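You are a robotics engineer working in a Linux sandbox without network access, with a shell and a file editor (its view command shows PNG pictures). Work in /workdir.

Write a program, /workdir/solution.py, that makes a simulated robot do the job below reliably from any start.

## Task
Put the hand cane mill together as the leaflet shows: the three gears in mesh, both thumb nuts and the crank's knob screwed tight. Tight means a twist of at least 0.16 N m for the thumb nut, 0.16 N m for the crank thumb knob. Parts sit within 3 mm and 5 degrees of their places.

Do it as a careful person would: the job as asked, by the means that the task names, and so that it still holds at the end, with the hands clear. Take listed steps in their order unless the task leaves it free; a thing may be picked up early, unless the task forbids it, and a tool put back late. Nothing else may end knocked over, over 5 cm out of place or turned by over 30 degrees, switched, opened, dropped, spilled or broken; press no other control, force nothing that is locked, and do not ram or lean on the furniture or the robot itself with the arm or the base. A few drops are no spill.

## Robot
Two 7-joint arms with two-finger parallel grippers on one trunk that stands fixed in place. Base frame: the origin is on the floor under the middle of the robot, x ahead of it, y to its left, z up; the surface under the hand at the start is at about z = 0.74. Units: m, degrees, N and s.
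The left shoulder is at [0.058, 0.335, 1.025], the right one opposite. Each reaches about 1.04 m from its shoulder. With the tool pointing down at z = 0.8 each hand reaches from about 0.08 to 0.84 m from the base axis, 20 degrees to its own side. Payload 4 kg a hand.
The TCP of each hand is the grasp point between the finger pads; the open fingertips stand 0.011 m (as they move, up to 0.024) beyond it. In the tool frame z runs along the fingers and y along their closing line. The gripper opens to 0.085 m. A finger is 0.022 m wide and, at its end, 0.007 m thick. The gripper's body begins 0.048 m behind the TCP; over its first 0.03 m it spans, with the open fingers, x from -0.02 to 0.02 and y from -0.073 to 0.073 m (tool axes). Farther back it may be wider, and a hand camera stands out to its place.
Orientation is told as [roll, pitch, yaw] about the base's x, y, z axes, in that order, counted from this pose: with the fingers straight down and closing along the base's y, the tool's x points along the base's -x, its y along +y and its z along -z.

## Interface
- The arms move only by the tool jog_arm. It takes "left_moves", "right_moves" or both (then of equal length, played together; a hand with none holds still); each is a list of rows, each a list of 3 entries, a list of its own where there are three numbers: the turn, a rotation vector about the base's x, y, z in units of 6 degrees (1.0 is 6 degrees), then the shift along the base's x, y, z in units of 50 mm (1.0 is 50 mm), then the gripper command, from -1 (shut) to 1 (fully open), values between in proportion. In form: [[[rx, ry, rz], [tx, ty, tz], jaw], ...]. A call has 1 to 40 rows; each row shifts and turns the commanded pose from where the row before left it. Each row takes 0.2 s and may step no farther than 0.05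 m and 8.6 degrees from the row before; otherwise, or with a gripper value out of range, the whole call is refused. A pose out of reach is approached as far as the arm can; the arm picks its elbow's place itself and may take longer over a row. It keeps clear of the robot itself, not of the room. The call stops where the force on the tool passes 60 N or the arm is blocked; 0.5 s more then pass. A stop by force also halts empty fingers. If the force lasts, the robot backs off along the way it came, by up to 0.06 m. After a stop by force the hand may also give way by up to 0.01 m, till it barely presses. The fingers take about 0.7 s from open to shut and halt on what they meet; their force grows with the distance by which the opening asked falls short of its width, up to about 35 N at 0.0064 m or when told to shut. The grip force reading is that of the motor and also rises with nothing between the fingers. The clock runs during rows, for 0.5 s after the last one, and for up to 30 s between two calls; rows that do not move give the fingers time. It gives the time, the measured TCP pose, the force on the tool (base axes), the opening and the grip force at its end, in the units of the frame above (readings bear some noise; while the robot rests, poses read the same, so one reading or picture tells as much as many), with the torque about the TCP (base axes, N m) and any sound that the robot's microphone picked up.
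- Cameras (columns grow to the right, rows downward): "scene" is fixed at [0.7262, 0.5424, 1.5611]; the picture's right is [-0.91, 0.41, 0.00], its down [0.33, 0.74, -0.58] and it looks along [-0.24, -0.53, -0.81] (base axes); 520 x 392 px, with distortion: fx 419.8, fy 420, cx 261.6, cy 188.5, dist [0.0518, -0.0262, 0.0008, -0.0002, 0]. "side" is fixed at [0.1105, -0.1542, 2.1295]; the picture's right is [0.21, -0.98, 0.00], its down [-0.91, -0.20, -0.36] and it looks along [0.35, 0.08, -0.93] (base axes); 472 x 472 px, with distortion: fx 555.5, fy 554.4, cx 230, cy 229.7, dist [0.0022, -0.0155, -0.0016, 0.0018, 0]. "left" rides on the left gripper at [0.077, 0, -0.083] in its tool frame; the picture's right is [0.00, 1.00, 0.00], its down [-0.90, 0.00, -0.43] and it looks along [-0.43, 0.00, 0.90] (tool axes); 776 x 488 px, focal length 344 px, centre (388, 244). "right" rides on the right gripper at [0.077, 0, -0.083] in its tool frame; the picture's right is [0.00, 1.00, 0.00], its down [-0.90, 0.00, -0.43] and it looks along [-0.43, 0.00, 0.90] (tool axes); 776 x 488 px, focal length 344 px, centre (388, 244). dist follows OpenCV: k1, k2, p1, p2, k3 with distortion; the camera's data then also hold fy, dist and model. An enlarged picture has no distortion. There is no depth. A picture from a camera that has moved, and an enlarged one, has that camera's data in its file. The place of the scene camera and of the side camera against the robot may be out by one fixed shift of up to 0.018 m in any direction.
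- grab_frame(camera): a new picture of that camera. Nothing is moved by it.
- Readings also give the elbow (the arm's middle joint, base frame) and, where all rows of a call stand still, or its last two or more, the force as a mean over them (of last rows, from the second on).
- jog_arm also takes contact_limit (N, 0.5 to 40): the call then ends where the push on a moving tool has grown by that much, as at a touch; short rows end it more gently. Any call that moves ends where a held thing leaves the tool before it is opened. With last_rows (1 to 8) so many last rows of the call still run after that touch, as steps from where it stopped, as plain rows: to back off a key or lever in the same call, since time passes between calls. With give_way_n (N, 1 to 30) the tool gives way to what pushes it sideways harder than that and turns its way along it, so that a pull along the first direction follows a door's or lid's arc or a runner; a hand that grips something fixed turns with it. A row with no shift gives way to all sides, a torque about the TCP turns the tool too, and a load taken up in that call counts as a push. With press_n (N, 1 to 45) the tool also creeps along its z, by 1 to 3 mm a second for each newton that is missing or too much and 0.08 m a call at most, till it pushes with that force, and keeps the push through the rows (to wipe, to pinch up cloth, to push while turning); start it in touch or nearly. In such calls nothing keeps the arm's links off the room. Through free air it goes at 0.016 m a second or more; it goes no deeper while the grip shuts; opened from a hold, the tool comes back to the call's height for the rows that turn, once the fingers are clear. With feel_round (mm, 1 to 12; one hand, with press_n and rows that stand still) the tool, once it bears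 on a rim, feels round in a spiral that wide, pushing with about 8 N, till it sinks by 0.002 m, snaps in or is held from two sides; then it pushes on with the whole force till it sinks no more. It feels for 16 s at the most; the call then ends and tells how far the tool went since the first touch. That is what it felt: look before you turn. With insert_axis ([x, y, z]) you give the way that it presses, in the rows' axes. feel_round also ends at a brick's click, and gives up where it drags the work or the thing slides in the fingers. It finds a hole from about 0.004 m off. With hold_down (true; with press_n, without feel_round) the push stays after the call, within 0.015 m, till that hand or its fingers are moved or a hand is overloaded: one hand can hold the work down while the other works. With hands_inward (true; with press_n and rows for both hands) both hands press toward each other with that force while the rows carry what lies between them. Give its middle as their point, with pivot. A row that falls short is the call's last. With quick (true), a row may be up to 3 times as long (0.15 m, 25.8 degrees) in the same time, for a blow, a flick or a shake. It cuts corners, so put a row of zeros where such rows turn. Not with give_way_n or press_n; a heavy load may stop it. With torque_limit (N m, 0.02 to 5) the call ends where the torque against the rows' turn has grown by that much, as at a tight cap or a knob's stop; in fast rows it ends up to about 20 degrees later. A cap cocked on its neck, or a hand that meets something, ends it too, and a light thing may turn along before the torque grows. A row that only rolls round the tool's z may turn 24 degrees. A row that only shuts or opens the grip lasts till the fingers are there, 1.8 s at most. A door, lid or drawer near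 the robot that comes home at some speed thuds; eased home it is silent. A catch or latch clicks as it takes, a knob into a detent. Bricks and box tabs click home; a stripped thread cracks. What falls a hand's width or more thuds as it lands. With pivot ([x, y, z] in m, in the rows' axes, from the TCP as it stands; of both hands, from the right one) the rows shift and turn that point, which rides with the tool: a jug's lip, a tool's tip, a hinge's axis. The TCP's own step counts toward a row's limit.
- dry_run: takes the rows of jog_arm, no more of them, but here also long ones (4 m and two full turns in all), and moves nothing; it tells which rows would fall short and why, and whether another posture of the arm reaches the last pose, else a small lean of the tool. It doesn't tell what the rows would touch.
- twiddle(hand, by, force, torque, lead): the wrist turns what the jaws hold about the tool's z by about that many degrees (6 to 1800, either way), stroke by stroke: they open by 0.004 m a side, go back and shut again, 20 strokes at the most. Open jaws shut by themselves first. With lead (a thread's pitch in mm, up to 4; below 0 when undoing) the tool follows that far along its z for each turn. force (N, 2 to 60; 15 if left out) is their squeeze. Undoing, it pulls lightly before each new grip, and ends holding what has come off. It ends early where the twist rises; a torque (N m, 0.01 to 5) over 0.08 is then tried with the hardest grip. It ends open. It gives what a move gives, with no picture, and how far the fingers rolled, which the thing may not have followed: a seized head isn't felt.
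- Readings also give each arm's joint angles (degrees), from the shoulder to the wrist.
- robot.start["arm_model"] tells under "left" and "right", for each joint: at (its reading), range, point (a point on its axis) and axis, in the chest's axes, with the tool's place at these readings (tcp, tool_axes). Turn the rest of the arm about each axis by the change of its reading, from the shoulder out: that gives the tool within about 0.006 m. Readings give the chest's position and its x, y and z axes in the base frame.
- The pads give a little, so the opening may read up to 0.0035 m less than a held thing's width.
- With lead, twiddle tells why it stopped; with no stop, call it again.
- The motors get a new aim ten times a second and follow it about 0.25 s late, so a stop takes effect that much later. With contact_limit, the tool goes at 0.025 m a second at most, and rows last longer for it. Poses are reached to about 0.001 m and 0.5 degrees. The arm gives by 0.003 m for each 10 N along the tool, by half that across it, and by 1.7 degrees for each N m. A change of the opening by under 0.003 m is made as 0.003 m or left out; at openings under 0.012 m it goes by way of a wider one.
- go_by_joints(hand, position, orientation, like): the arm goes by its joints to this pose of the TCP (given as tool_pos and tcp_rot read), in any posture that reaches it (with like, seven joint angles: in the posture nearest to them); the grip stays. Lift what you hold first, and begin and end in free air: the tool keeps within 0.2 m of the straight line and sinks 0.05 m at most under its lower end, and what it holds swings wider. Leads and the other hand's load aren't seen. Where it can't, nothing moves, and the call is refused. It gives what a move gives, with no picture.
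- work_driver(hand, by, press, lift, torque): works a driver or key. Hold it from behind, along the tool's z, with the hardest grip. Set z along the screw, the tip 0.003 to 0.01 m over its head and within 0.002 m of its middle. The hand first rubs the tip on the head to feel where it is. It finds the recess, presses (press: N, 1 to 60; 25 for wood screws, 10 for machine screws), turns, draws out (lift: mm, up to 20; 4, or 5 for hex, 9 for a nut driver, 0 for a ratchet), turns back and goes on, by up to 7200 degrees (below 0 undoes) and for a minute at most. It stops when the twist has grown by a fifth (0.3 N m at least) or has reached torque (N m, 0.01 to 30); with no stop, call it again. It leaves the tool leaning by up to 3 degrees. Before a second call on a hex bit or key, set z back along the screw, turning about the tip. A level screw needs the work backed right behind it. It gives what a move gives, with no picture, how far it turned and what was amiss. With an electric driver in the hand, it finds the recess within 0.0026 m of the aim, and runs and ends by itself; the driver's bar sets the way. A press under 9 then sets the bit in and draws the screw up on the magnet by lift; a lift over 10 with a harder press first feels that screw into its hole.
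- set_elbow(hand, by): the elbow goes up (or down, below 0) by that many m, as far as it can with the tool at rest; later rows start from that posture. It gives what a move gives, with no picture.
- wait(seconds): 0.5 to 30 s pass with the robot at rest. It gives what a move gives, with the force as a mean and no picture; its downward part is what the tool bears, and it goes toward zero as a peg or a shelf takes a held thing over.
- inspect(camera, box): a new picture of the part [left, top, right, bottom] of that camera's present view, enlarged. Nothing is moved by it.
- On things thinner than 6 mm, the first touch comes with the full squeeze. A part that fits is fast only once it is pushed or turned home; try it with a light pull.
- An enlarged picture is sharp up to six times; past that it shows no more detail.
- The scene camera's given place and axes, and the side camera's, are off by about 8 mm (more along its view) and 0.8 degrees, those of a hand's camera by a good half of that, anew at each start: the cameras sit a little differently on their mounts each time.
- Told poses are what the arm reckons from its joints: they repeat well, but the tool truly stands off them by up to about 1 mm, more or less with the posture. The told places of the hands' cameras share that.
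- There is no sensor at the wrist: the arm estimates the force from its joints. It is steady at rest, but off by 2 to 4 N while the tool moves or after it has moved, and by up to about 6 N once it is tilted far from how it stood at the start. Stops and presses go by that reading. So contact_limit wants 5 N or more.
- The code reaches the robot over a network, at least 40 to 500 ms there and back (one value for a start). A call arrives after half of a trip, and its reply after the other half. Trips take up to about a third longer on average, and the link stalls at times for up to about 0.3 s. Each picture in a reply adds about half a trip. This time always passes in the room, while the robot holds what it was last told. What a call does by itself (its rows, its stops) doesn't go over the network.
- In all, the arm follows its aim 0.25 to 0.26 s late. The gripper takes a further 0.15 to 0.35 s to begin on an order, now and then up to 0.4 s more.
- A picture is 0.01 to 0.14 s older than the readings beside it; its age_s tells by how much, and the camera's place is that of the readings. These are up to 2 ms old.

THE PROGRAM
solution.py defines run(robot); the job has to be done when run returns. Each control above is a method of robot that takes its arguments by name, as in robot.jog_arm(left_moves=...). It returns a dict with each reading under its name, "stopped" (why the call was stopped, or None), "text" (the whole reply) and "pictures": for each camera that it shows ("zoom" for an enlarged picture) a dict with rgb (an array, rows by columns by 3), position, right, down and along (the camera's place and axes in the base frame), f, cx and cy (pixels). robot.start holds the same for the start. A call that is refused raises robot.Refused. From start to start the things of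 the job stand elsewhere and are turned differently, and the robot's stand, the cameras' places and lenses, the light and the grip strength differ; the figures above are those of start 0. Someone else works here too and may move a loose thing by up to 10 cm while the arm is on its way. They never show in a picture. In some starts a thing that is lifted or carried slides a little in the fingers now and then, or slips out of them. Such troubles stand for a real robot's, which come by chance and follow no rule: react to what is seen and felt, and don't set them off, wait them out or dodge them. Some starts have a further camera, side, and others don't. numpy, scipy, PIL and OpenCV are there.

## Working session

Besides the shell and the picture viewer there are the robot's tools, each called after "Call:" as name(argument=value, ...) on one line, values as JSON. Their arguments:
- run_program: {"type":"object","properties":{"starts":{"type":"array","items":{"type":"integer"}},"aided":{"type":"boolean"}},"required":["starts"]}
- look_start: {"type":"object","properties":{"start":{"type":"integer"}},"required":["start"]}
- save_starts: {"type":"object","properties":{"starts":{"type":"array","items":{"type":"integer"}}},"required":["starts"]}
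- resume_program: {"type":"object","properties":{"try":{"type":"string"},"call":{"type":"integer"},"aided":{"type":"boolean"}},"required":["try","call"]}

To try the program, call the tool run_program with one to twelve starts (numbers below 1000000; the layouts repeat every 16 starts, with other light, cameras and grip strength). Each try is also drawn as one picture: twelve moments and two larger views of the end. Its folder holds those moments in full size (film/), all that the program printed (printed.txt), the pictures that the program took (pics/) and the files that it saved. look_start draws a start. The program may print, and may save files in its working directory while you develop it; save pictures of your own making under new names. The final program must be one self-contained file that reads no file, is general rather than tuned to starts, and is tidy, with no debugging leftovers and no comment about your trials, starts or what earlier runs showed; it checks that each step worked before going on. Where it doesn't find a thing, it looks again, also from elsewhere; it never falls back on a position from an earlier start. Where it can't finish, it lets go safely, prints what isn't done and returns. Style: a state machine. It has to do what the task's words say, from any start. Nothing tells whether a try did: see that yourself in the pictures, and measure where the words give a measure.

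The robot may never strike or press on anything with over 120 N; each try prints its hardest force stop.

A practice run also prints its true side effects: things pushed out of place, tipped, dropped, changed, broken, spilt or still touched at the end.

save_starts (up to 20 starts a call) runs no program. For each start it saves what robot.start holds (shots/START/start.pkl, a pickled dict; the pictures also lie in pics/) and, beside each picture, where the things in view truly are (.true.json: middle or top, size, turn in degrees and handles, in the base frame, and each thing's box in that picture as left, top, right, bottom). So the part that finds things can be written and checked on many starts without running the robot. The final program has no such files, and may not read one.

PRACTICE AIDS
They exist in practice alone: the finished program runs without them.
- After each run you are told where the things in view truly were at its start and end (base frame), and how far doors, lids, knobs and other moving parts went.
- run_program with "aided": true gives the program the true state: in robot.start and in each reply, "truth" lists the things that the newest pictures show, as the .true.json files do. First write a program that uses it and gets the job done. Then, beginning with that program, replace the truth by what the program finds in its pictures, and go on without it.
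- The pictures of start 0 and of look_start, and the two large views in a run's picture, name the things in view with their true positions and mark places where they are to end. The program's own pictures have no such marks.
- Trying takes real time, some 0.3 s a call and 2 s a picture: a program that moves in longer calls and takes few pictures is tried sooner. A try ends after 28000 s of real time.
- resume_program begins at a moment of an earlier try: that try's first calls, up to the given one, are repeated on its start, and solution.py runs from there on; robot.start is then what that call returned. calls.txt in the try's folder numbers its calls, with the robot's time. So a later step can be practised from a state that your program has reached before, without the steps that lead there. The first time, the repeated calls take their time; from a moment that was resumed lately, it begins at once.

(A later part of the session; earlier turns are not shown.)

```bash
cd /workdir; cat src/00_header.py src/42_arm.py src/40_scene.py
```

```text
"""Assembles the hand cane mill in the order of its leaflet."""

import collections
import contextlib
import copy
import enum
import functools
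import itertools

import cv2
import numpy as np
from scipy.optimize import least_squares
from scipy.spatial.transform import Rotation


# ---------------------------------------------------------------- the arms

class Trouble(Exception):
    """A step did not go as it should."""


class NoWay(Trouble):
    """An arm can't get where it should."""


class Link:
    """The robot, with its latest readings."""

    def __init__(self, robot):
        self.robot, self.reading = robot, dict(robot.start)

    def call(self, control, **arguments):
        try:
            reply = getattr(self.robot, control)(**arguments)
        except self.robot.Refused as refusal:
            raise Trouble(f"{control} was refused: {refusal}")
        self.reading.update(reply)
        DEV.called(control, arguments, reply)  #DEV
        return reply


def between(start, goal, shares, extra_roll=0):
    """Poses on the straight way to goal: the tool's axis swings over while the tool rolls about it."""
    swing = shortest_turn(start.axis, goal.axis)
    roll = Pose(R=(swing @ start.R).T @ goal.R).yaw + extra_roll
    swings = Rotation.from_rotvec(np.outer(shares, rotvec(swing)), degrees=True).as_matrix()
    rolls = Rotation.from_rotvec(np.outer(shares, UP * roll), degrees=True).as_matrix()
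    return Pose(start.p + np.outer(shares, goal.p - start.p), swings @ start.R @ rolls)


def leg(start, goal, shift=0.045, degrees=8.0, extra_roll=0, eased=True):
    """The poses of a straight move, no farther apart than shift and degrees."""
    probe = between(start, goal, [0.0, 0.1], extra_roll)
    distance, angle = (10 * value for value in probe[0].gap(probe[1]))
    count = int(np.ceil(max(distance / shift, angle / degrees, 1e-3) * (1.55 if eased else 1)))
    shares = np.arange(1, count + 1) / count
    path = between(start, goal, shares * shares * (3 - 2 * shares) if eased else shares, extra_roll)
    return [path[k] for k in range(count)]


class Arm:
    """One arm with its gripper and its camera."""

    def __init__(self, link, name):
        self.link, self.name, self.side = link, name, 1 if name == "left" else -1
        start, model = link.reading, link.reading["arm_model"][name]
        chest = Pose(start["chest position"], np.transpose(start["chest axes"]))
        shoulder, elbow, wrist, tcp = chest([*model["point"][1::2], model["tcp"]])
        self.shoulder = shoulder
        self.upper, self.fore, self.hand = np.linalg.norm(np.diff([shoulder, elbow, wrist, tcp], axis=0), axis=1)
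        self.mount = Mount()
        self.lens = View(start["pictures"][name], self.mount)
        self.eye = self.pose.inverse() @ self.lens.told
        self.aim, self.opening = self.pose, FULL_OPENING
        self.load = self.hold = self.other = None
        self.span, self.shunned, self.bias = 0, [], np.zeros(3)

    def read(self, what):
        return np.array(self.link.reading[f"{self.name}_{what}"], float)

    @property
    def pose(self):
        R = Rotation.from_euler("xyz", self.read("tcp_rot"), degrees=True).as_matrix()
        return Pose(self.read("tool_pos"), R @ DOWN)

    @property
    def width(self):
        return int(np.clip(np.round(self.read("gripper_width") / MM), 0, FULL_OPENING))

    @property
    def body(self):
        return Thing(gripper_shape(self.width), self.pose, 2.5)

    @property
    def pinching(self):
        """Whether the jaws are shut on something as wide as expected."""
        return self.opening == 0 and -4.5 < self.width - self.span < 2.5

    @property
    def folded(self):
        """Whether the shoulder or the wrist has swung through its dead point, past which its range is short."""
        return self.read("joint angles")[[1, 5]].min() < 0

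    # ---- reach

    def posture(self, tool):
        """The reach to spare (m), the upper arm's lean and the wrist's swivel, bend and roll, with the elbow up."""
        reach = tool.p - tool.axis * self.hand - self.shoulder
        length, along = np.linalg.norm(reach, axis=-1, keepdims=True), unit(reach)
        outward = np.array([0, 0.2 * self.side, 1])
        elbow_hinge = unit(np.cross(outward, along))
        cosine = np.clip((self.fore ** 2 + length ** 2 - self.upper ** 2) / (2 * self.fore * length), -1, 1)
        forearm = along * cosine - np.cross(along, elbow_hinge) * np.sqrt(1 - cosine ** 2)
        hinge = np.cross(forearm, tool.axis)
        roll = np.degrees(np.arctan2(-dot(hinge, tool.R[..., 0]), -dot(hinge, tool.R[..., 1])))
        return (self.upper + self.fore - length[..., 0], angle_between(reach - forearm * self.fore, UP),
                angle_between(hinge, elbow_hinge), angle_between(forearm, tool.axis), roll)

    def strain(self, tool):
        """A cost for how hard the arm finds these tool poses; infinite where it can't take them."""
        spare, lean, swivel, bend, roll = self.posture(tool)
        cost = (40 * np.maximum(1 - spare / 0.035, 0) ** 2 + 4 * np.maximum(14 - spare / MM, 0) + 0.03 * np.abs(roll)
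                + 0.4 * np.maximum(np.abs(roll) - 100, 0) + np.maximum(35 - bend, 0)
                + np.maximum(bend - 103, 0) + 0.3 * np.maximum(swivel - 80, 0) + 1.5 * np.maximum(20 - lean, 0))
        for pose in self.shunned:
            alike = (np.linalg.norm(tool.p - pose.p, axis=-1) < 0.1) & ((tool.R * pose.R).sum((-1, -2)) > 2.96)
            cost = cost + 40 * alike
        able = ((spare > 0.004) & (spare < 0.42) & (np.abs(roll) < 152) & (swivel < 125)
                & (bend > 18) & (bend < 113) & (lean > 5))
        return np.where(able, cost, np.inf)

    def flips(self, goal):
        """Whether the wrist would come near its dead point on the way to goal."""
        return self.posture(between(self.aim, goal, np.linspace(0, 1, 25)))[3][3:].min() < 14

    def unwinding(self, start, goal):
        """The full turns of roll to add on the way to goal, so that the wrist stays in its range."""
        rolls = self.posture(between(start, goal, np.linspace(0, 1, 25)))[-1]
        first = rolls[0] + 360 * np.round((self.side * self.read("joint angles")[6] - rolls[0]) / 360)
        return 360 * np.round((rolls[-1] - first - wrap(np.diff(rolls)).sum()) / 360)

    # ---- moving

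    def rows(self, poses):
        jaw = float(2 * self.opening / FULL_OPENING - 1)
        return {f"{self.name}_moves": [[(rotvec(b.R @ a.R.T) / 6).tolist(), ((b.p - a.p) / 0.05).tolist(), jaw]
                                       for a, b in zip([self.aim] + poses, poses)]}

    def can_follow(self, poses):
        stride = int(np.ceil(len(poses) / 39))
        return not any("fall short" in key for key in self.link.call("dry_run", **self.rows(poses[::-stride][::-1])))

    def track(self, aim=None):
        """Keep count of the commanded pose: the one aimed at, drawn toward the one that was reached."""
        on_course = aim is not None and aim.gap(self.pose)[0] < 1.6 * MM and aim.gap(self.pose)[1] < 1
        self.aim = between(aim, self.pose, [0.35])[0] if on_course else self.pose
        if self.load:
            self.load.pose = self.pose @ self.hold

    def play(self, poses, **options):
        """Run through the poses, and return why the arm stopped, if it did."""
        for k in range(0, len(poses), 40):
            stopped = self.link.call("jog_arm", **self.rows(poses[k:k + 40]), **options)["stopped"]
            if stopped or "press_n" in options or "give_way_n" in options:
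                self.track()
            elif k + 40 < len(poses):
                self.aim = poses[k + 39]
            else:
                self.track(poses[-1])
            if stopped:
                return stopped
        return None

    def follow(self, poses):
        """Run through the poses and come to rest."""
        stopped = self.play(poses + poses[-1:] * 2)
        if stopped and self.load is None and "left the tool" in stopped:
            nearest = int(np.argmin([pose.gap(self.pose) @ np.array([1, MM]) for pose in poses]))
            stopped = self.play(leg(self.aim, poses[nearest]) + poses[nearest:] + poses[-1:])
        if stopped:
            raise Trouble(f"the {self.name} arm was stopped: {stopped}")

    def move(self, goal, shift=0.03):
        self.follow(leg(self.aim, goal, shift))

    def settle(self, goal, point, tolerance, tries=3):
        """Bring the tool to goal, until a point that rides with it is that near its place sideways."""
        for _ in range(tries):
            self.move(goal, 0.015)
            if np.hypot(*(point - self.pose(goal.local(point)))[:2]) < tolerance:
                break

    def feel(self, goal, newtons):
        """Move straight toward goal, until it is reached or a touch ends the move."""
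        stopped = self.play(leg(self.aim, goal, 0.005, 3.0, eased=False) + [goal] * 2, contact_limit=newtons)
        if stopped and self.load and "left the tool" in stopped:
            raise Trouble(f"the {self.load.kind.name} left the fingers")

    def press(self, newtons, rows=5, **options):
        """Push straight down with this force."""
        self.play([self.aim] * rows, press_n=newtons, insert_axis=[0, 0, -1], **options)

    def take_posture(self, joints):
        """Come to the same pose in the posture that is nearest to these joint angles."""
        self.link.call("go_by_joints", hand=self.name, position=self.read("tool_pos").tolist(),
                       orientation=self.read("tcp_rot").tolist(), like=joints)
        self.track()

    def set_jaws(self, opening):
        self.opening = min(opening, FULL_OPENING)
        self.play([self.aim])

    def twiddle(self, degrees, torque):
        """Screw down what lies between the jaws, and tell whether the twist rose to the torque."""
        self.load = None
        reply = self.link.call("twiddle", hand=self.name, by=degrees, torque=torque, lead=THREAD_PITCH)
        self.opening = self.width
        self.track()
        return "twist" in (reply["stopped"] or "")

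    # ---- looking

    def look(self, centre=None, radius=None):
        """A picture of the hand's camera: all of it, or enlarged about a ball."""
        if centre is None:
            picture = self.link.call("grab_frame", camera=self.name)["pictures"][self.name]
        else:
            picture = self.link.call("inspect", camera=self.name, box=self.box(centre, radius))["pictures"]["zoom"]
        blockers = [(fingers_shape(self.width), self.pose), (self.other.body.shape, self.other.pose)]
        view = View(picture, self.mount, blockers)
        view.told.p = self.pose(self.eye.p)
        return view

    def box(self, centre, radius):
        lens = self.lens
        x, y, depth = (self.pose @ self.eye @ self.mount.error).local(centre)
        depth = max(depth, 0.03)
        share = np.clip(2 * lens.f * radius * np.hypot(depth, y) / depth ** 2 / lens.size[1], 1 / 6, 1)
        size = lens.size * share
        corner = np.clip(lens.centre + lens.f * np.array([x, y]) / depth - size / 2, 0, lens.size - size)
        return [float(value) for value in (*corner, *(corner + size))]


# ---------------------------------------------------------------- what stands where

FAR = 30 * MM

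Top = collections.namedtuple("Top", "z x y")
TABLE_TOP = Top(-30, (-440, 340), (-560, 620))
BOARD_TOP = Top(-22, (-170, 149), (-400, 400))
RAIL_TOPS = Top(-14, (55, 125), (-329, -201))
BASE_TOP = Top(0, (-68, 68), (-104, 104))
MILL_TOPS = ((BUSH, Top(8, (-60, 60), (-75, 75))), (SHORT_ROLLER, Top(68, (-55, 55), (-95, 95))),
             (BRIDGE, Top(80, (-35, 35), (-98, 98))), (GEAR, Top(92, (-50, 50), (-95, 95))),
             (GEAR, Top(104, (-40, 40), (-55, 55))), (CRANK, Top(115, (0, 36), (-80, 70))))


class Thing:
    """A shape at its place; the hands keep margin (mm) away from it."""

    def __init__(self, shape, pose, margin):
        self.shape, self.pose, self.margin = shape, pose, margin * MM

    @property
    def middle(self):
        return self.pose(self.shape.middle)

    def distance(self, P):
        """The least distance of the points from this thing, counted up to FAR."""
        hull = self.pose(self.shape.hull)
        P = P[P[:, 2] < hull[:, 2].max() + FAR]
        P = P[((P > hull.min(0) - FAR) & (P < hull.max(0) + FAR)).all(1)]
        return min(self.shape.distance(self.pose.local(P)).min(), FAR) if len(P) else FAR


class Part(Thing):
    def __init__(self, kind, pose):
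        super().__init__(kind.shape, pose, kind.margin)
        self.kind, self.step, self.tight = kind, None, False

    def trade_kinds(self, other):
        self.kind, other.kind = other.kind, self.kind
        self.shape, other.shape = self.kind.shape, other.kind.shape


def over_seat(part, seat):
    return np.hypot(*(part.pose.p - seat.p)[:2]) < 8 * MM and part.pose.tilt < 25


def crowding(P, things, least=1.0):
    """A cost for how near the points come to the things; infinite within that share of a thing's margin."""
    cost = 0.0
    for thing in things:
        margins = thing.distance(P) / thing.margin
        if margins < least:
            return np.inf
        cost += 4 * max(0.0, 3 - margins) ** 2 + 200 * max(0.0, 1 - margins)
    return cost


class Scene:
    """The base with its board and table, the parts, and whatever else is in the way."""

    def __init__(self, base):
        self.base = base
        self.table, self.board = Thing(TABLE, base, 0.7), Thing(BOARD, base, 0.7)
        self.fixed = [self.table, self.board, Thing(BASE, base, 1.0), Thing(FIXTURES, base, 1.0)]
        self.clutter, self.parts, self.vacated = [], [], []

    def things(self, *without):
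        return [thing for thing in self.fixed + self.clutter + self.parts if thing not in without]

    def loose(self, *kinds):
        return [part for part in self.parts if part.kind in kinds and part.step is None]

    def strays(self, kind):
        """The loose parts of this kind that lie on the mill."""
        return [part for part in self.loose(kind)
                if (np.abs(self.base.local(part.middle)[:2]) < np.array([BASE_TOP.x[1], BASE_TOP.y[1]]) * MM).all()]

    def forget(self, part):
        """Note that the part is not where it was thought to be."""
        self.parts.remove(part)
        self.vacated.append(part)

    def seated(self):
        return [part for part in self.parts if part.step is not None]

    def seated_at(self, step):
        return next((part for part in self.parts if part.step is step), None)

    def roller_under(self, seat):
        rollers = [part for part in self.seated() if part.kind in ROLLERS]
        return min(rollers, key=lambda roller: np.linalg.norm(roller.pose.p - seat.p))

    def tops(self):
        """The level tops that a part can come to lie on, in the base's frame."""
        fitted = [part.kind for part in self.seated()]
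        return [TABLE_TOP, BOARD_TOP, RAIL_TOPS, BASE_TOP] + [top for kind, top in MILL_TOPS if kind in fitted]

    def depth(self, P, things):
        """How deep each point lies inside the things (below 0 outside them)."""
        return -np.min([thing.shape.distance(thing.pose.local(P)) for thing in things], 0)

    def overlap(self, kind, pose):
        """How deep a part in this pose would reach into anything else; infinite if its middle is taken."""
        solid = [thing for thing in self.things() if thing.shape is not FIXTURES]
        depth = self.depth(pose(np.vstack([kind.shape.middle, kind.shape.skin, kind.shape.flesh])), solid)
        return depth.max() if depth[0] < 0 else np.inf

    def missing(self, kind):
        return kind.count - sum(part.kind is kind for part in self.parts)

    def without(self, part):
        scene = copy.copy(self)
        scene.parts = [other for other in self.parts if other is not part]
        return scene

    def mill(self):
        """The base with all that sits on it, in the base's frame."""
        return Assembly([(BASE, Pose())]
                        + [(part.shape, self.base.inverse() @ part.pose) for part in self.seated()])

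    def occluders(self, *without):
        return [(thing.shape, thing.pose) for thing in self.things(self.table, self.board, *without)]
```

```bash
cd /workdir; cat src/44_planning.py src/46_looking.py
```

```text
# ---------------------------------------------------------------- planning moves and grips

STANDOFF = 80 * MM
HOVER = 12 * MM
PASSING_COST = 45
REGRIPPING_COST = 300

Placing = collections.namedtuple("Placing", "cost tool drop")
Taking = collections.namedtuple("Taking", "cost arm part grip")
Meeting = collections.namedtuple("Meeting", "cost grip pose")
NOWHERE = Placing(np.inf, None, 0)


def swept(width, poses):
    return np.vstack([pose(gripper_shape(min(width, FULL_OPENING)).skin) for pose in poses])


def lean_cost(tool):
    lean = angle_between(tool.axis, -UP)
    return np.where(lean < 70, 0.5 * lean + 1.5 * np.maximum(lean - 40, 0), np.inf)


def cheapest(bounds, evaluate, limit=np.inf, tries=400):
    """The best result of evaluate(index), trying the lowest bounds first while they can still win."""
    best = None
    for index in np.argsort(bounds)[:tries]:
        if bounds[index] >= limit:
            break
        result = evaluate(int(index))
        if result and result.cost < limit:
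            best, limit = result, result.cost
    return best


def within_reach(arm, tool):
    """The tool pose, drawn level toward the shoulder as far as the reach asks for."""
    inward = unit((arm.shoulder - tool.p) * [1, 1, 0])
    for _ in range(40):
        if arm.posture(tool)[0] > 0.01:
            break
        tool = tool.shifted(0.005 * inward)
    return tool


def most_upright(arm, tool, pivot):
    """The tool pose, swung about the pivot as near to straight down as the reach allows."""
    poses = between(tool, tool.turned(shortest_turn(tool.axis, -UP), pivot), np.linspace(1, 0, 21))
    return poses[int(np.argmax(np.minimum(arm.posture(poses)[0], 8 * MM)))]


def routes(scene, arm, goal):
    """Free ways to the goal, the lowest first: up, across and down again."""
    start, things = arm.aim, scene.things(arm.load) + [arm.other.body]
    skin = gripper_shape(arm.width).skin
    if arm.load:
        skin = np.vstack([skin, arm.hold(arm.load.shape.skin)])

    def room(a, b, extra_roll=0):
        P = np.vstack([pose(skin) for pose in leg(a, b, 0.015, 6.0, extra_roll, eased=False)])
        return min(thing.distance(P) for thing in things)

    def via(tool, height):
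        return within_reach(arm, tool.raised(max(height - tool.p[2], 0)))

    low, high = sorted((start.p[2], goal.p[2]))
    for height in [low, *np.arange(max(low + 0.02, high - 0.06), high + 0.3, 0.025)]:
        first, second = (start, goal) if height == low else (via(start, height), via(goal, height))
        extra_roll = arm.unwinding(first, second)
        if room(first, second, extra_roll) > 20 * MM and min(room(start, first), room(second, goal)) > 0:
            pace = (0.035, 7.0) if arm.load else (0.045, 8.0)
            yield leg(start, first, *pace) + leg(first, second, *pace, extra_roll) + leg(second, goal, *pace)


def travel(scene, arm, goal):
    distance, angle = arm.pose.gap(goal)
    if distance < 8 * MM and angle < 3:
        return arm.move(goal)
    for path in itertools.islice(routes(scene, arm, goal), 3):
        if arm.can_follow(path):
            return arm.follow(path)
    arm.shunned.append(goal)
    raise NoWay(f"the {arm.name} arm finds no way there")


def viewpoints(arm, target, distances, leans, aside=0.0):
    """Tool poses that aim the camera at the target, with the lean of the line of sight."""
    cameras = []
    for distance, lean, heading, roll in itertools.product(distances, leans, range(0, 360, 30), range(0, 360, 30)):
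        if lean > 0 or heading == 0:
            R = turn(turn_z(heading)[1], lean) @ DOWN @ turn_z(roll)
            cameras.append(Pose(target - R[:, 2] * distance, R @ turn((1, 0, 0), -aside)))
    return Pose.stack(cameras) @ arm.eye.inverse()


class Planner:
    """Finds the grips and tool poses that bring a part to its seat."""

    def __init__(self, scene, step):
        self.scene, self.step, self.kind = scene, step, step.kind
        self.seats = Pose.stack([(scene.base @ step.seat).spun(a) for a in range(0, 360, step.period or 15)])
        self.checked = {}

    # ---- placing

    def placing_strain(self, arm, tools):
        cost = lean_cost(tools) + np.maximum(arm.strain(tools), arm.strain(tools.raised(self.step.entry * MM + HOVER)))
        return cost + self.step_cost(tools)

    def step_cost(self, tools):
        if self.kind in THREADED:
            lean = angle_between(tools.axis, -UP)
            return np.where(lean < 10.5, 4 * lean, np.inf)
        return 0

    def placing_room(self, part, tool, width):
        """The cost of the crowding at the seat, and from how high the part has to be let go."""
        key = width, tuple(np.round(tool.p * 2000)), tuple(np.round(tool.R[:, 1:].ravel() * 100))
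        if key not in self.checked:
            options = []
            for drop in sorted({0, self.kind.drop / 2, self.kind.drop}):
                low = tool.raised(drop * MM)
                down = swept(width, [low.raised(h * self.step.entry * MM) for h in (0, 0.3, 0.6, 1)])
                away = swept(width + 2 * LETTING_GO, [low.backed(d * STANDOFF) for d in (0, 0.2, 0.5, 1)])
                options.append((crowding(np.vstack([down, away]), self.scene.things(part)) + drop, drop))
                if options[-1][0] < drop + 3:
                    break
            self.checked[key] = min(options)
        return self.checked[key]

    def placing(self, arm, part, hold, width, limit=np.inf):
        """The best way for this arm to seat the part as it holds it."""
        if self.kind in THREADED and np.hypot(*hold(part.shape.middle)[:2]) > 4.5 * MM:
            return NOWHERE
        tools = self.seats @ hold.inverse()
        strains = self.placing_strain(arm, tools)

        def evaluate(k):
            cost, drop = self.placing_room(part, tools[k], width)
            return Placing(strains[k] + cost, tools[k], drop * MM)

        return cheapest(strains, evaluate, limit) or NOWHERE

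    def placing_bounds(self, arm):
        if (arm, "bounds") not in self.checked:
            tools = self.seats[:, None] @ self.kind.holds.inverse()
            self.checked[arm, "bounds"] = self.placing_strain(arm, tools).min(0)
        return self.checked[arm, "bounds"]

    # ---- taking

    def taking_bounds(self, arm, part):
        tools = part.pose @ self.kind.tools
        strains = [arm.strain(pose) for pose in (tools, tools.backed(STANDOFF), tools.raised(30 * MM))]
        return self.kind.costs + lean_cost(tools) + np.max(strains, 0) + self.sag(tools, part.pose)

    def sag(self, tools, poses):
        """A cost for how hard a heavy part's weight twists it about the closing line."""
        if not self.kind.heavy:
            return 0
        lever = (poses @ at_mm(z=47)).p - (tools @ at_mm(z=12)).p
        return 2500 * np.maximum(np.abs(dot(np.cross(lever, UP), tools.R[..., 1])) - 0.008, 0)

    def taking(self, arm, part, index, cost):
        """The grip with its crowding added to the cost, the jaws opened less where room is short."""
        if not self.kind.admits(index):
            return Taking(np.inf, arm, part, None)
        grip, things, options = self.kind.grips[index], self.scene.things(part), []
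        tool = part.pose @ grip.tool
        if grip.cost < MAKESHIFT:
            out = swept(grip.width, [tool.raised(h * MM) for h in (0, 15, 35)])
        else:
            out = np.vstack([part.pose(part.shape.skin) - tool.axis * d * STANDOFF for d in (0.3, 0.5, 0.7, 1)])
        for room, penalty in ((SIDE_ROOM, 0), (LEAST_SIDE_ROOM, 25)):
            if not options or options[0].cost > cost + penalty:
                grip = grip._replace(opening=int(grip.width + 2 * room))
                toward = swept(grip.opening, [tool.backed(d * STANDOFF) for d in (0, 0.2, 0.5, 1)])
                near = crowding(np.vstack([toward, out]), things, 0.2)
                options.append(Taking(cost + penalty + near, arm, part, grip))
        return min(options, key=lambda option: option.cost)

    def direct(self, arm, part, limit):
        """The best grip with which this arm both takes and seats the part."""
        bounds = self.taking_bounds(arm, part)

        def evaluate(k):
            grip = self.kind.grips[k]
            cost = bounds[k] + self.placing(arm, part, grip.hold, grip.width, limit - bounds[k]).cost
            return cost < limit and self.taking(arm, part, k, cost)

        return cheapest(bounds + self.placing_bounds(arm), evaluate, limit, 1500)

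    # ---- passing a part from hand to hand

    def final_grips(self, arm, part):
        """The grips with which this arm can seat the part, with their costs, the best first."""
        if arm not in self.checked:
            bounds, found = self.kind.costs + self.placing_bounds(arm), []
            for k in np.argsort(bounds)[:min(np.isfinite(bounds).sum(), 500)]:
                grip = self.kind.grips[k]
                cost = grip.cost + self.placing(arm, part, grip.hold, grip.width).cost
                if np.isfinite(cost) and self.kind.admits(int(k)):
                    found.append((cost, grip))
            self.checked[arm] = sorted(found, key=lambda entry: entry[0])
        return self.checked[arm]

    def meeting(self, giver, part, hold, width, limit=np.inf):
        """Where and how the other hand best takes the part from the giver."""
        held_by = Thing(gripper_shape(width), hold.inverse(), 2.0)
        opened = Thing(gripper_shape(min(width + 2 * LETTING_GO, FULL_OPENING)), hold.inverse(), 2.0)
        options = self.final_grips(giver.other, part)

        def evaluate(k):
            cost, grip = options[k]
            toward = swept(grip.opening, [grip.tool.backed(d * STANDOFF) for d in (0, 0.3, 1)])
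            cost += crowding(toward, [held_by])
            if cost < limit:
                cost += crowding(swept(grip.width, [grip.tool]), [opened])
            place = cost < limit and self.meeting_place(giver, part, hold, width, grip)
            return place and Meeting(cost + place.cost, grip, place.pose)

        return cheapest([cost for cost, _ in options], evaluate, limit)

    def meeting_place(self, giver, part, hold, width, grip):
        tools = meeting_tools(giver.side).shifted(self.scene.base.p * [1, 0, 1])
        poses = tools @ hold
        takers = poses @ grip.tool
        costs = 100 * (tools.p[:, 2] - self.scene.base.p[2]) + self.sag(tools, poses) + self.sag(takers, poses)
        for arm, stack in ((giver, tools), (giver.other, takers)):
            costs = costs + np.maximum(arm.strain(stack), arm.strain(stack.backed(STANDOFF)))
            costs = costs + 0.5 * np.maximum(angle_between(stack.axis, -UP) - 75, 0)

        def evaluate(k):
            P = np.vstack([swept(w, [tool, tool.backed(STANDOFF)])
                           for w, tool in ((width, tools[k]), (grip.opening, takers[k]))]
                          + [poses[k](part.shape.skin)])
            free = all(thing.distance(P) > 25 * MM for thing in self.scene.things(part))
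            return free and Meeting(costs[k] - 10, grip, poses[k])

        return cheapest(costs - 10, evaluate, tries=40)

    def relayed(self, arm, part, limit):
        """The best grip with which this arm takes the part to pass it on."""
        options = limit > PASSING_COST and self.final_grips(arm.other, part)
        if not options:
            return None
        bounds = self.taking_bounds(arm, part) + PASSING_COST
        takings = [self.taking(arm, part, int(k), bounds[k]) for k in np.argsort(bounds)[:300]
                   if bounds[k] + options[0][0] < limit]

        def evaluate(k):
            cost, _, _, grip = takings[k]
            meeting = self.meeting(arm, part, grip.hold, grip.width, limit - cost)
            return meeting and Taking(cost + meeting.cost, arm, part, grip)

        return cheapest([taking.cost + options[0][0] + 10 for taking in takings], evaluate, limit, 14)

    def anyhow(self, arm, part, limit):
        """The best grip with which this arm takes the part to set it down in a better place."""
        bounds = self.taking_bounds(arm, part) + REGRIPPING_COST
        return cheapest(bounds, lambda k: self.taking(arm, part, k, bounds[k]), limit, 1500)

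    def best_taking(self, arms, parts):
        best = None
        for plan, part, arm in itertools.product((self.direct, self.relayed, self.anyhow), parts, arms):
            best = plan(arm, part, best.cost if best else 3 * REGRIPPING_COST) or best
        return best


def in_the_way(scene, arms, step, part):
    """The loose part that keeps the hands from this one, if there is one."""
    def distance(other):
        return np.linalg.norm(other.middle - part.middle)

    for other in sorted(scene.without(part).loose(*KINDS), key=distance)[:4]:
        planner = Planner(scene.without(other), step)
        if any(planner.anyhow(arm, part, 2 * REGRIPPING_COST) for arm in arms):
            return other
    return None


def setting_down(scene, arm):
    """A tool pose that rests the arm's load on a free place, upright if that can be."""
    part, kind = arm.load, arm.load.kind
    x, y = np.meshgrid(np.arange(-300, 0, 30), np.arange(-300, 360, 30))
    spots = np.column_stack([x.ravel(), y.ravel(), np.where(x.ravel() > BOARD_TOP.x[0], BOARD_TOP.z, TABLE_TOP.z)])
    spots = scene.base(spots[np.abs(spots[:, 0] - BOARD_TOP.x[0]) > kind.shape.radius / MM + 5] * MM)
    upper = [thing for thing in scene.things(part) if thing not in (scene.table, scene.board)]
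    room = -scene.depth(spots + UP * 10 * MM, upper) - kind.shape.radius
    spots, room = spots[room > 15 * MM], room[room > 15 * MM]
    rests = [attitudes(kind, tilt)[0].spun(spin) for tilt in kind.looks.rests
             for spin in (range(0, 360, 30) if tilt % 180 and kind.period != 180 else (0,))]
    penalties = np.repeat([40 * (rest.tilt > 1) for rest in rests] + [150], 12)
    rests = [at_mm(yaw=yaw) @ rest for rest in rests + [resting(kind.shape, part.pose.R)] for yaw in range(0, 360, 30)]
    tools = Pose.stack(rests) @ arm.hold.inverse()
    tools = Pose(tools.p + spots[:, None], np.broadcast_to(tools.R, (len(spots), *tools.R.shape)))
    costs = (lean_cost(tools) + np.maximum(arm.strain(tools), arm.strain(tools.backed(STANDOFF)))
             + penalties + 600 * np.maximum(0.08 - room, 0)[:, None] + 60 * np.abs(spots[:, 1:2] - scene.base.p[1]))

    def evaluate(k):
        tool = tools[np.unravel_index(k, costs.shape)]
        P = swept(arm.span + 2 * LETTING_GO, [tool.backed(d * STANDOFF) for d in (0, 0.5, 1)])
        cost = min(crowding(P + UP * drop * MM, scene.things(part)) + 10 * drop for drop in (0, 3, 8))
        return Placing(costs.flat[k] + cost, tool, 0)

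    return cheapest(costs.ravel(), evaluate, tries=1500) or NOWHERE


def pressing(scene, arm, bush, top):
    """A tool pose that sets the shut fingertips flat on the top of a bush."""
    tools = Pose.stack([Pose(top, turn_z(yaw) @ turn((0, 1, 0), pitch) @ DOWN).backed(tip_reach(0) * MM)
                        for yaw in ALL_ROUND for pitch in (0, 4, -4)])
    bounds = (20 * lean_cost(tools) + np.maximum(arm.strain(tools), arm.strain(tools.backed(STANDOFF)))
              + 0.05 * angle_between(tools.R[..., 0], arm.pose.R[:, 0]))

    def evaluate(k):
        P = swept(0, [tools[k].raised(d * STANDOFF) for d in (0, 0.2, 0.5)])
        return Placing(bounds[k] + crowding(P, scene.things(bush)), tools[k], 0)

    return cheapest(bounds, evaluate) or NOWHERE


def peeking(arm, tool, target):
    """The tool pose, moved aside as far as its camera needs to see the target past the load."""
    P = Pose(target)(Rod(10, -12, 8).skin(5 * MM))

    def cost(pose):
        eye, blockers = pose(arm.eye.p), [(arm.load.shape, pose @ arm.hold), (fingers_shape(arm.width), pose)]
        hidden = np.any([shape.hides(place.local(P), place.local(eye)) for shape, place in blockers], 0)
        return 100 * hidden.mean() + 200 * tool.gap(pose)[0] + min(arm.strain(pose), 1000) / 4

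    asides = itertools.product((0, -30), (0, 25, -25, 50, -50))
    return min((within_reach(arm, tool.shifted(tool.R[:, :2] @ aside * [MM, MM, 0])) for aside in asides), key=cost)


def steadying(scene, arm, crank, knob_seat):
    """A tool pose that pinches the crank's counterweight, clear of the hand that turns the knob."""
    options = grips((*COUNTERWEIGHT, 14), 31, 7, pitches=(-90, -80, -70, -60, 60, 70, 80, 90))
    tools = crank.pose @ Pose.stack([grip.tool for grip in options])
    things = scene.things(crank) + [Thing(TURNING_HAND, knob_seat, 6)]
    across = 0.5 * np.abs(angle_between(tools.R[..., 1], crank.pose.R[:, 1]) - 90)
    bounds = across + np.maximum(arm.strain(tools), arm.strain(tools.backed(STANDOFF)))

    def evaluate(k):
        P = swept(31 + 2 * SIDE_ROOM, [tools[k].backed(d * STANDOFF) for d in (0, 0.3, 1)])
        return Placing(bounds[k] + crowding(P, things), tools[k], 0)

    return cheapest(bounds, evaluate) or NOWHERE


@functools.lru_cache(maxsize=None)
def meeting_tools(side):
    """Poses in which a hand may hold a part out to the other, before the base and above its top."""
    spots = list(itertools.product((-0.22, -0.15), (-0.08, 0.04), (0.11, 0.16, 0.22)))
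    turns = [turn_z(side * heading) @ turn((1, 0, 0), -side * lean) @ DOWN @ turn_z(roll)
             for heading in (0, 30) for lean in range(0, 91, 15) for roll in range(0, 360, 30)]
    return Pose.stack([Pose(spot, R) for spot in spots for R in turns])


# ---------------------------------------------------------------- looking at a part closely

RESTING = stiffness((4, 4, 0.3), (0.15, 0.15, 10))
OFFERED = stiffness(2, (1, 1, 3))


def refit(part, view, others, offered):
    """The pose of a part that lies about or is held out by the other hand, near where it is thought to be."""
    spins = (0, -4, 4, -8, 8) if part.kind.period else (0,)
    known, across = (OFFERED, view.camera.p - part.middle) if offered else (RESTING, UP)
    return align(part.shape, [part.pose.spun(spin) for spin in spins], [view.tinted(part.kind.looks.edge_tint)],
                 6 * MM, known, 3, others, across)


def refit_square(roller, shift, view, others):
    """A seated roller's pose, by the square end of its shaft."""
    shape, known = SQUARES[roller.kind], stiffness((0.6, 0.6, 0.4), (0.1, 0.1, 10))
    fits = [fit_pose(shape, roller.pose.shifted(shift).spun(spin), [view], known, 1.0, others)
            for spin in range(0, 90, 10)]
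    return max(fits, key=lambda fit: fit.support)


def refit_held(part, tool, view):
    """The pose of a part between the pads: as it was, unless the picture shows that it slid or swung."""
    view, closing = view.tinted(part.kind.looks.edge_tint), tool.R[:, 1]
    across = unit(np.cross(closing, part.pose.axis + 0.1 * tool.axis))
    axes = np.column_stack([across, closing, np.cross(across, closing)])
    pinch, skew = tool((0, 0, 0.01)), angle_between(closing, part.pose.axis) - 90
    righted = [part.pose.turned(turn(across, -share * skew), pinch) for share in (0.5, 1) if 2 < abs(skew) < 15]
    same = max((fit_pose(part.shape, pose, [view], stiffness((0.5, 0.3, 0.5), (0.3, 0.5, 1.5), axes), 0.6)
                for pose in [part.pose, *righted]), key=lambda fit: fit.support)
    poses = [part.pose.turned(turn(closing, swing), pinch) for swing in range(-24, 25, 2)]
    shifts = grid_shifts(12 * MM, MM) @ axes[:, [0, 2, 1]].T
    edges = EdgeMap(view, np.linalg.norm(part.middle - view.camera.p), 0.5 * MM)
    fits = [fit_pose(part.shape, pose, [view], stiffness((2, 0.5, 2), (1, 3, 5), axes), 1.0)
            for _, pose in best_placings([edges], part.shape, poses, shifts, 3, 2 * MM)]
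    moved = max(fits, key=lambda fit: fit.support)
    DEV.log('   held same', same.support, same.count, (same.pose.p - part.pose.p) @ tool.R * 1000, rotvec(same.pose.R @ part.pose.R.T) @ tool.R, 'moved', moved.support, moved.count, (moved.pose.p - part.pose.p) @ tool.R * 1000, rotvec(moved.pose.R @ part.pose.R.T) @ tool.R)  #DEV
    return moved if moved.support > same.support + 0.08 else same


def sitting(scene, part, seat, entry, views):
    """How the part sits on the mill: in its seat, unless the views clearly show it higher."""
    mill, others, aligned = scene.mill(), scene.occluders(part), []
    for view in views:
        fit = fit_pose(mill, scene.base, [view], stiffness((0.8, 0.8, 0.5), 0.03), 1.2, [(part.shape, seat)])
        aligned.append(view.shifted(scene.base.p - fit.pose.p).tinted(part.kind.looks.edge_tint))
    known = stiffness((0.4, 0.4, 0.8), (0.7, 0.7, 5))
    home, *higher = [fit_pose(part.shape, seat.raised(height * MM), aligned, known, 1.0, others)
                     for height in np.arange(0, min(entry, 24) + 3, 3)]
    best = max(higher, key=lambda fit: fit.support)
    DEV.log('sitting', home.support, home.count, (home.pose.p - seat.p) * 1000, 'yaw', home.pose.yaw, 'higher', best.support, (best.pose.p - seat.p) * 1000); [DEV.show('check', v, [(part.shape, home.pose)], others) for v in aligned]  #DEV
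    return best if best.support > 1.12 * home.support + 0.02 else home
```

```bash
cd /workdir; sed -n 1,270p src/60_job.py
```

```text
# ---------------------------------------------------------------- the job

LOOKOUT = 60 * MM
THREAD_START = 9.5 * MM
SQUARE_PLAY = 3.5
TWISTS = (0.25,) * 6 + (0.19,) * 3
MOST_TROUBLES = 12


class State(enum.Enum):
    EXPLORE = enum.auto()
    SEEK = enum.auto()
    CHOOSE = enum.auto()
    EXAMINE = enum.auto()
    TAKE = enum.auto()
    PASS = enum.auto()
    SET_DOWN = enum.auto()
    STEADY = enum.auto()
    CARRY = enum.auto()
    AIM = enum.auto()
    INSERT = enum.auto()
    SCREW = enum.auto()
    RELEASE = enum.auto()
    PRESS = enum.auto()
    CHECK = enum.auto()
    RECOVER = enum.auto()
    FINISH = enum.auto()
    END = enum.auto()


class Job:
    """The state machine: each state's method does one thing and returns the next state."""

    def __init__(self, robot):
        self.link = Link(robot)
        self.arms = left, right = Arm(self.link, "left"), Arm(self.link, "right")
        left.other, right.other = right, left
        self.scene = self.step = self.planner = self.taking = self.placing = None
        self.arm = self.part = self.seat = self.steadier = None
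        self.keying, self.clearing = 0.0, False
        self.troubles = self.troubles_in_hand = self.searches = self.sought = 0

    def run(self):
        state = State.EXPLORE
        state = DEV.__dict__.get('first', state)  #DEV
        while state is not State.END:
            DEV.enter(self, state)  #DEV
            try:
                state = getattr(self, "on_" + state.name.lower())()
            except (Trouble, ValueError, IndexError, cv2.error) as trouble:
                DEV.log('TROUBLE', trouble if isinstance(trouble, Trouble) else __import__('traceback').format_exc())  #DEV
                print(f"{state.name.lower()}: {trouble}")
                self.troubles += 1
                state = State.RECOVER if self.troubles <= MOST_TROUBLES else State.FINISH

    def open_steps(self):
        return [step for step in STEPS if not (self.scene and self.scene.seated_at(step))]

    # ---- finding the parts

    def on_explore(self):
        base, views = find_base(self.arms), []
        for arm in self.arms[::-1]:
            park(unexplored(base), arm.other)
            calibration = calibrate(unexplored(base), arm)
            taken = survey(unexplored(calibration.base), arm)
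            calibration.refine(taken)
            calibration.balance(taken)
            base = calibration.base if arm.side < 0 else base
            arm.bias = calibration.base.p - base.p
            views += [view.shifted(-arm.bias) for view in taken]
        DEV.survey(views, base)  #DEV
        scene = Scene(base)
        scene.clutter = [find_leaflet(scene, views), *find_cloths(scene, views)]
        find_parts(scene, views, FAINT)
        self.scene = scene
        return State.SEEK if any(map(scene.missing, KINDS)) else State.CHOOSE

    def search(self, views, near):
        """Take stock of what the views clearly show, and return the fainter signs too."""
        DEV.survey(views, self.scene.base)  #DEV
        forget_absent(self.scene, views)
        return find_parts(self.scene, views, SURE, near)

    def search_round(self, spot, leans, count):
        scene, arm = wary(self.scene), min(self.arms, key=lambda arm: np.linalg.norm(arm.shoulder - spot))
        park(scene, arm.other)
        views = [arm.look().shifted(-arm.bias) for _ in look_around(scene, arm, spot, (0.33, 0.38), leans, count)]
        return self.search(views, (spot, 0.2))

    def on_seek(self):
        """Look for the missing parts: round the places where they were, else all over the table and behind the mill.

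        The longer a part is missed, the fainter a sign of it counts.
        """
        scene, signs, self.part = self.scene, [], None
        for arm in self.arms:
            if arm.pose.p[2] < TABLE_HEIGHT + TALLEST_PART + 50 * MM:
                arm.move(within_reach(arm, arm.aim.raised(TABLE_HEIGHT + TALLEST_PART + 60 * MM - arm.aim.p[2])))
            arm.set_jaws(FULL_OPENING)
        while self.sought < len(scene.vacated):
            part, self.sought = scene.vacated[self.sought], self.sought + 1
            if scene.missing(part.kind):
                signs += self.search_round(np.append(part.middle[:2], TABLE_HEIGHT + 20 * MM), (0, 20, 30), 3)
        if any(map(scene.missing, KINDS)):
            offset, views = 0.08 * ((self.searches + 1) % 3 - 0.5), []
            for arm in self.arms:
                park(wary(scene), arm.other)
                views += [view.shifted(-arm.bias) for view in survey(wary(scene), arm, offset)]
            signs += self.search(views, (scene.base.p, 1.0) if self.searches else None)
            if any(map(scene.missing, KINDS)):
                signs += self.search_round(scene.base.p, (25, 40, 50), 5)
            adopt(scene, signs, FAINT - 0.03 * min(self.searches, 3))
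            self.searches, self.sought = self.searches + 1, len(scene.vacated)
        return State.CHOOSE

    def plan(self, parts):
        """Choose one of the parts, an arm and a grip, and tell whether that can be done."""
        self.planner = Planner(self.scene, self.step)
        self.taking = self.planner.best_taking(self.arms, parts)
        if self.taking:
            self.arm, self.part = self.taking.arm, self.taking.part
            DEV.log('plan', self.step.kind.name, self.arm.name, 'cost', self.taking.cost, 'width', self.taking.grip.width, self.taking.grip.opening, 'lean', angle_between((self.part.pose @ self.taking.grip.tool).axis, -UP), 'at', self.part.middle * 1000, 'tilt', self.part.pose.tilt)  #DEV
        return bool(self.taking)

    def on_choose(self):
        """Choose the next part of the leaflet, or a part that has to be put out of its way first."""
        scene, self.part, self.clearing = self.scene, None, False
        if not self.open_steps():
            return State.FINISH
        self.step = step = self.open_steps()[0]
        begun = [part for part in scene.loose(step.kind) if over_seat(part, scene.base @ step.seat)]
        parts = begun or scene.strays(step.kind) or scene.loose(step.kind)
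        if not parts:
            return State.SEEK if self.searches < 3 else State.FINISH
        if self.plan(parts):
            return State.TAKE if begun else State.EXAMINE
        for other in filter(None, (in_the_way(scene, self.arms, step, part) for part in parts)):
            self.step, self.clearing = next(later for later in self.open_steps() if later.kind is other.kind), True
            if self.plan([other]):
                return State.EXAMINE
        scene.forget(parts[0])
        raise Trouble(f"no grip is found for the {step.kind.name}")

    def on_examine(self):
        """See from two sides exactly how the chosen part lies, and whether its neighbours are still there."""
        scene, arm, part, close, wide = self.scene, self.arm, self.part, [], []
        park(scene, arm.other)
        arm.set_jaws(FULL_OPENING)
        for _ in look_around(scene, arm, part.middle, (0.23, 0.29), (0, 20, 35), 2, part):
            close.append(arm.look(part.middle, 1.1 * part.shape.radius + 14 * MM))
            wide.append(arm.look())
        found = identify(scene, part, close)
        DEV.log('examined', found.kind.name, found.score, (found.pose(found.kind.shape.middle) - part.middle) * 1000, 'tilt', found.pose.tilt); [DEV.show('exam%d' % k, v, [(found.kind.shape, found.pose)], scene.occluders(part)) for k, v in enumerate(close)]; DEV.survey(close, scene.base, 'exam')  #DEV
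        if found.score < 0.3:
            scene.forget(part)
            raise Trouble(f"the {part.kind.name} is not where it was")
        part.pose = found.pose
        if found.kind is not part.kind and scene.loose(found.kind):
            part.trade_kinds(scene.loose(found.kind)[0])
            raise Trouble(f"the {found.kind.name} was taken for another roller")
        if forget_absent(scene, wide):
            raise Trouble("a part has been moved")
        if not self.plan([part]):
            raise Trouble(f"no grip is found for the {part.kind.name}")
        return State.TAKE

    # ---- getting hold of the part

    def grasp(self, arm, grip):
        """Come to the part, look at it closely and pinch it."""
        part = self.part
        arm.span = grip.width
        arm.set_jaws(grip.opening)
        travel(self.scene, arm, (part.pose @ grip.tool).backed(STANDOFF))
        view = arm.look(part.middle, part.shape.radius * 1.2 + 8 * MM)
        fit = refit(part, view, self.scene.occluders(part), arm.other.load is part)
        DEV.log('refit', fit.support, (fit.pose.p - part.pose.p) * 1000, rotvec(fit.pose.R @ part.pose.R.T)); DEV.show('take', view, [(part.shape, fit.pose)])  #DEV
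        if fit.support < 0.3:
            raise Trouble(f"the {part.kind.name} doesn't show where it was")
        part.pose = fit.pose
        tool = part.pose @ grip.tool
        arm.move(tool.backed(35 * MM))
        arm.feel(tool, 10)
        arm.set_jaws(0)
        DEV.log('shut', arm.read('gripper_width') * 1000, arm.read('grip_force'), tool.local(arm.pose.p) * 1000, arm.read('ft_force'))  #DEV
        if not arm.pinching:
            arm.shunned.append(tool)
            raise Trouble(f"the {part.kind.name} is not between the fingers")
        arm.load, self.troubles_in_hand = part, 0
        arm.hold = grip.hold.shifted(arm.pose.local(tool.p) * [1, 0, 1])

    def let_go(self, arm, back=STANDOFF):
        arm.load = None
        arm.set_jaws(max(arm.opening, arm.span + 2 * LETTING_GO + 1))
        arm.move(arm.aim.backed(back), 0.02)

    def look_at_load(self):
        """See how the part sits in the fingers, and tell whether that has changed much."""
        arm, part, before = self.arm, self.part, self.arm.hold
        if not arm.pinching:
            raise Trouble(f"the {part.kind.name} has slipped")
        view = arm.look(part.middle, part.shape.radius * 1.15 + 3 * MM)
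        fit = refit_held(part, arm.pose, view)
        DEV.show('hold', view, [(part.shape, fit.pose)])  #DEV
        if fit.support > 0.3:
            part.pose, arm.hold = fit.pose, arm.pose.inverse() @ fit.pose
        return (before.gap(arm.hold) > (3 * MM, 4)).any()

    def on_take(self):
        arm = self.arm
        park(self.scene, arm.other)
        self.grasp(arm, self.taking.grip)
        self.seat = self.scene.base @ self.step.seat
        if self.threaded_on():
            return State.STEADY if self.step.kind is KNOB else State.SCREW
        if over_seat(self.part, self.seat):
            arm.move(arm.aim.raised(self.step.entry * MM + HOVER), 0.015)
        else:
            arm.move(arm.aim.raised(30 * MM) if self.taking.grip.cost < MAKESHIFT else arm.aim.backed(STANDOFF), 0.015)
        self.look_at_load()
        return State.CARRY

    def on_pass(self):
        """Hand the part over to the other arm."""
        giver, taker = self.arm, self.arm.other
        meeting = self.planner.meeting(giver, self.part, giver.hold, giver.span)
        if meeting is None:
            return State.SET_DOWN
        DEV.log('meeting', meeting.cost, meeting.grip.width, meeting.pose.p * 1000, (meeting.pose @ giver.hold.inverse()).axis, (meeting.pose @ meeting.grip.tool).axis)  #DEV
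        park(self.scene, taker)
        travel(self.scene, giver, meeting.pose @ giver.hold.inverse())
        if self.look_at_load():
            return State.CARRY
        self.grasp(taker, meeting.grip)
        self.arm = taker
        self.let_go(giver)
        park(self.scene, giver)
        self.look_at_load()
        return State.CARRY

    def on_set_down(self):
        """Rest the part on a free place, to take it anew."""
        arm = self.arm
        park(self.scene, arm.other)
        tool = setting_down(self.scene, arm).tool
        if tool is None:
            raise Trouble(f"there is no place for the {self.part.kind.name}")
        travel(self.scene, arm, tool.raised(30 * MM))
        arm.feel(tool.raised(-8 * MM), 6)
        self.let_go(arm)
        self.troubles += 1
        return State.CHOOSE if self.troubles <= MOST_TROUBLES else State.FINISH

    def on_steady(self):
        """Have the other hand keep the crank from turning with the knob."""
        arm, crank = self.arm.other, self.scene.seated_at(STEPS[-2])
        tool = steadying(self.scene, arm, crank, self.scene.base @ self.step.seat).tool
        if tool is None:
            raise Trouble("the crank can't be held")
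        arm.span, self.steadier = 31, None
        arm.set_jaws(arm.span + 2 * SIDE_ROOM)
        travel(self.scene, arm, tool.backed(STANDOFF))
        arm.move(tool.backed(25 * MM))
        arm.feel(tool, 8)
        arm.set_jaws(0)
        DEV.log('steady', arm.read('gripper_width') * 1000, tool.axis, tool.R[:, 0], arm.read('ft_force'))  #DEV
        if not arm.pinching:
            arm.shunned.append(tool)
            raise Trouble("the crank's counterweight is not between the fingers")
```

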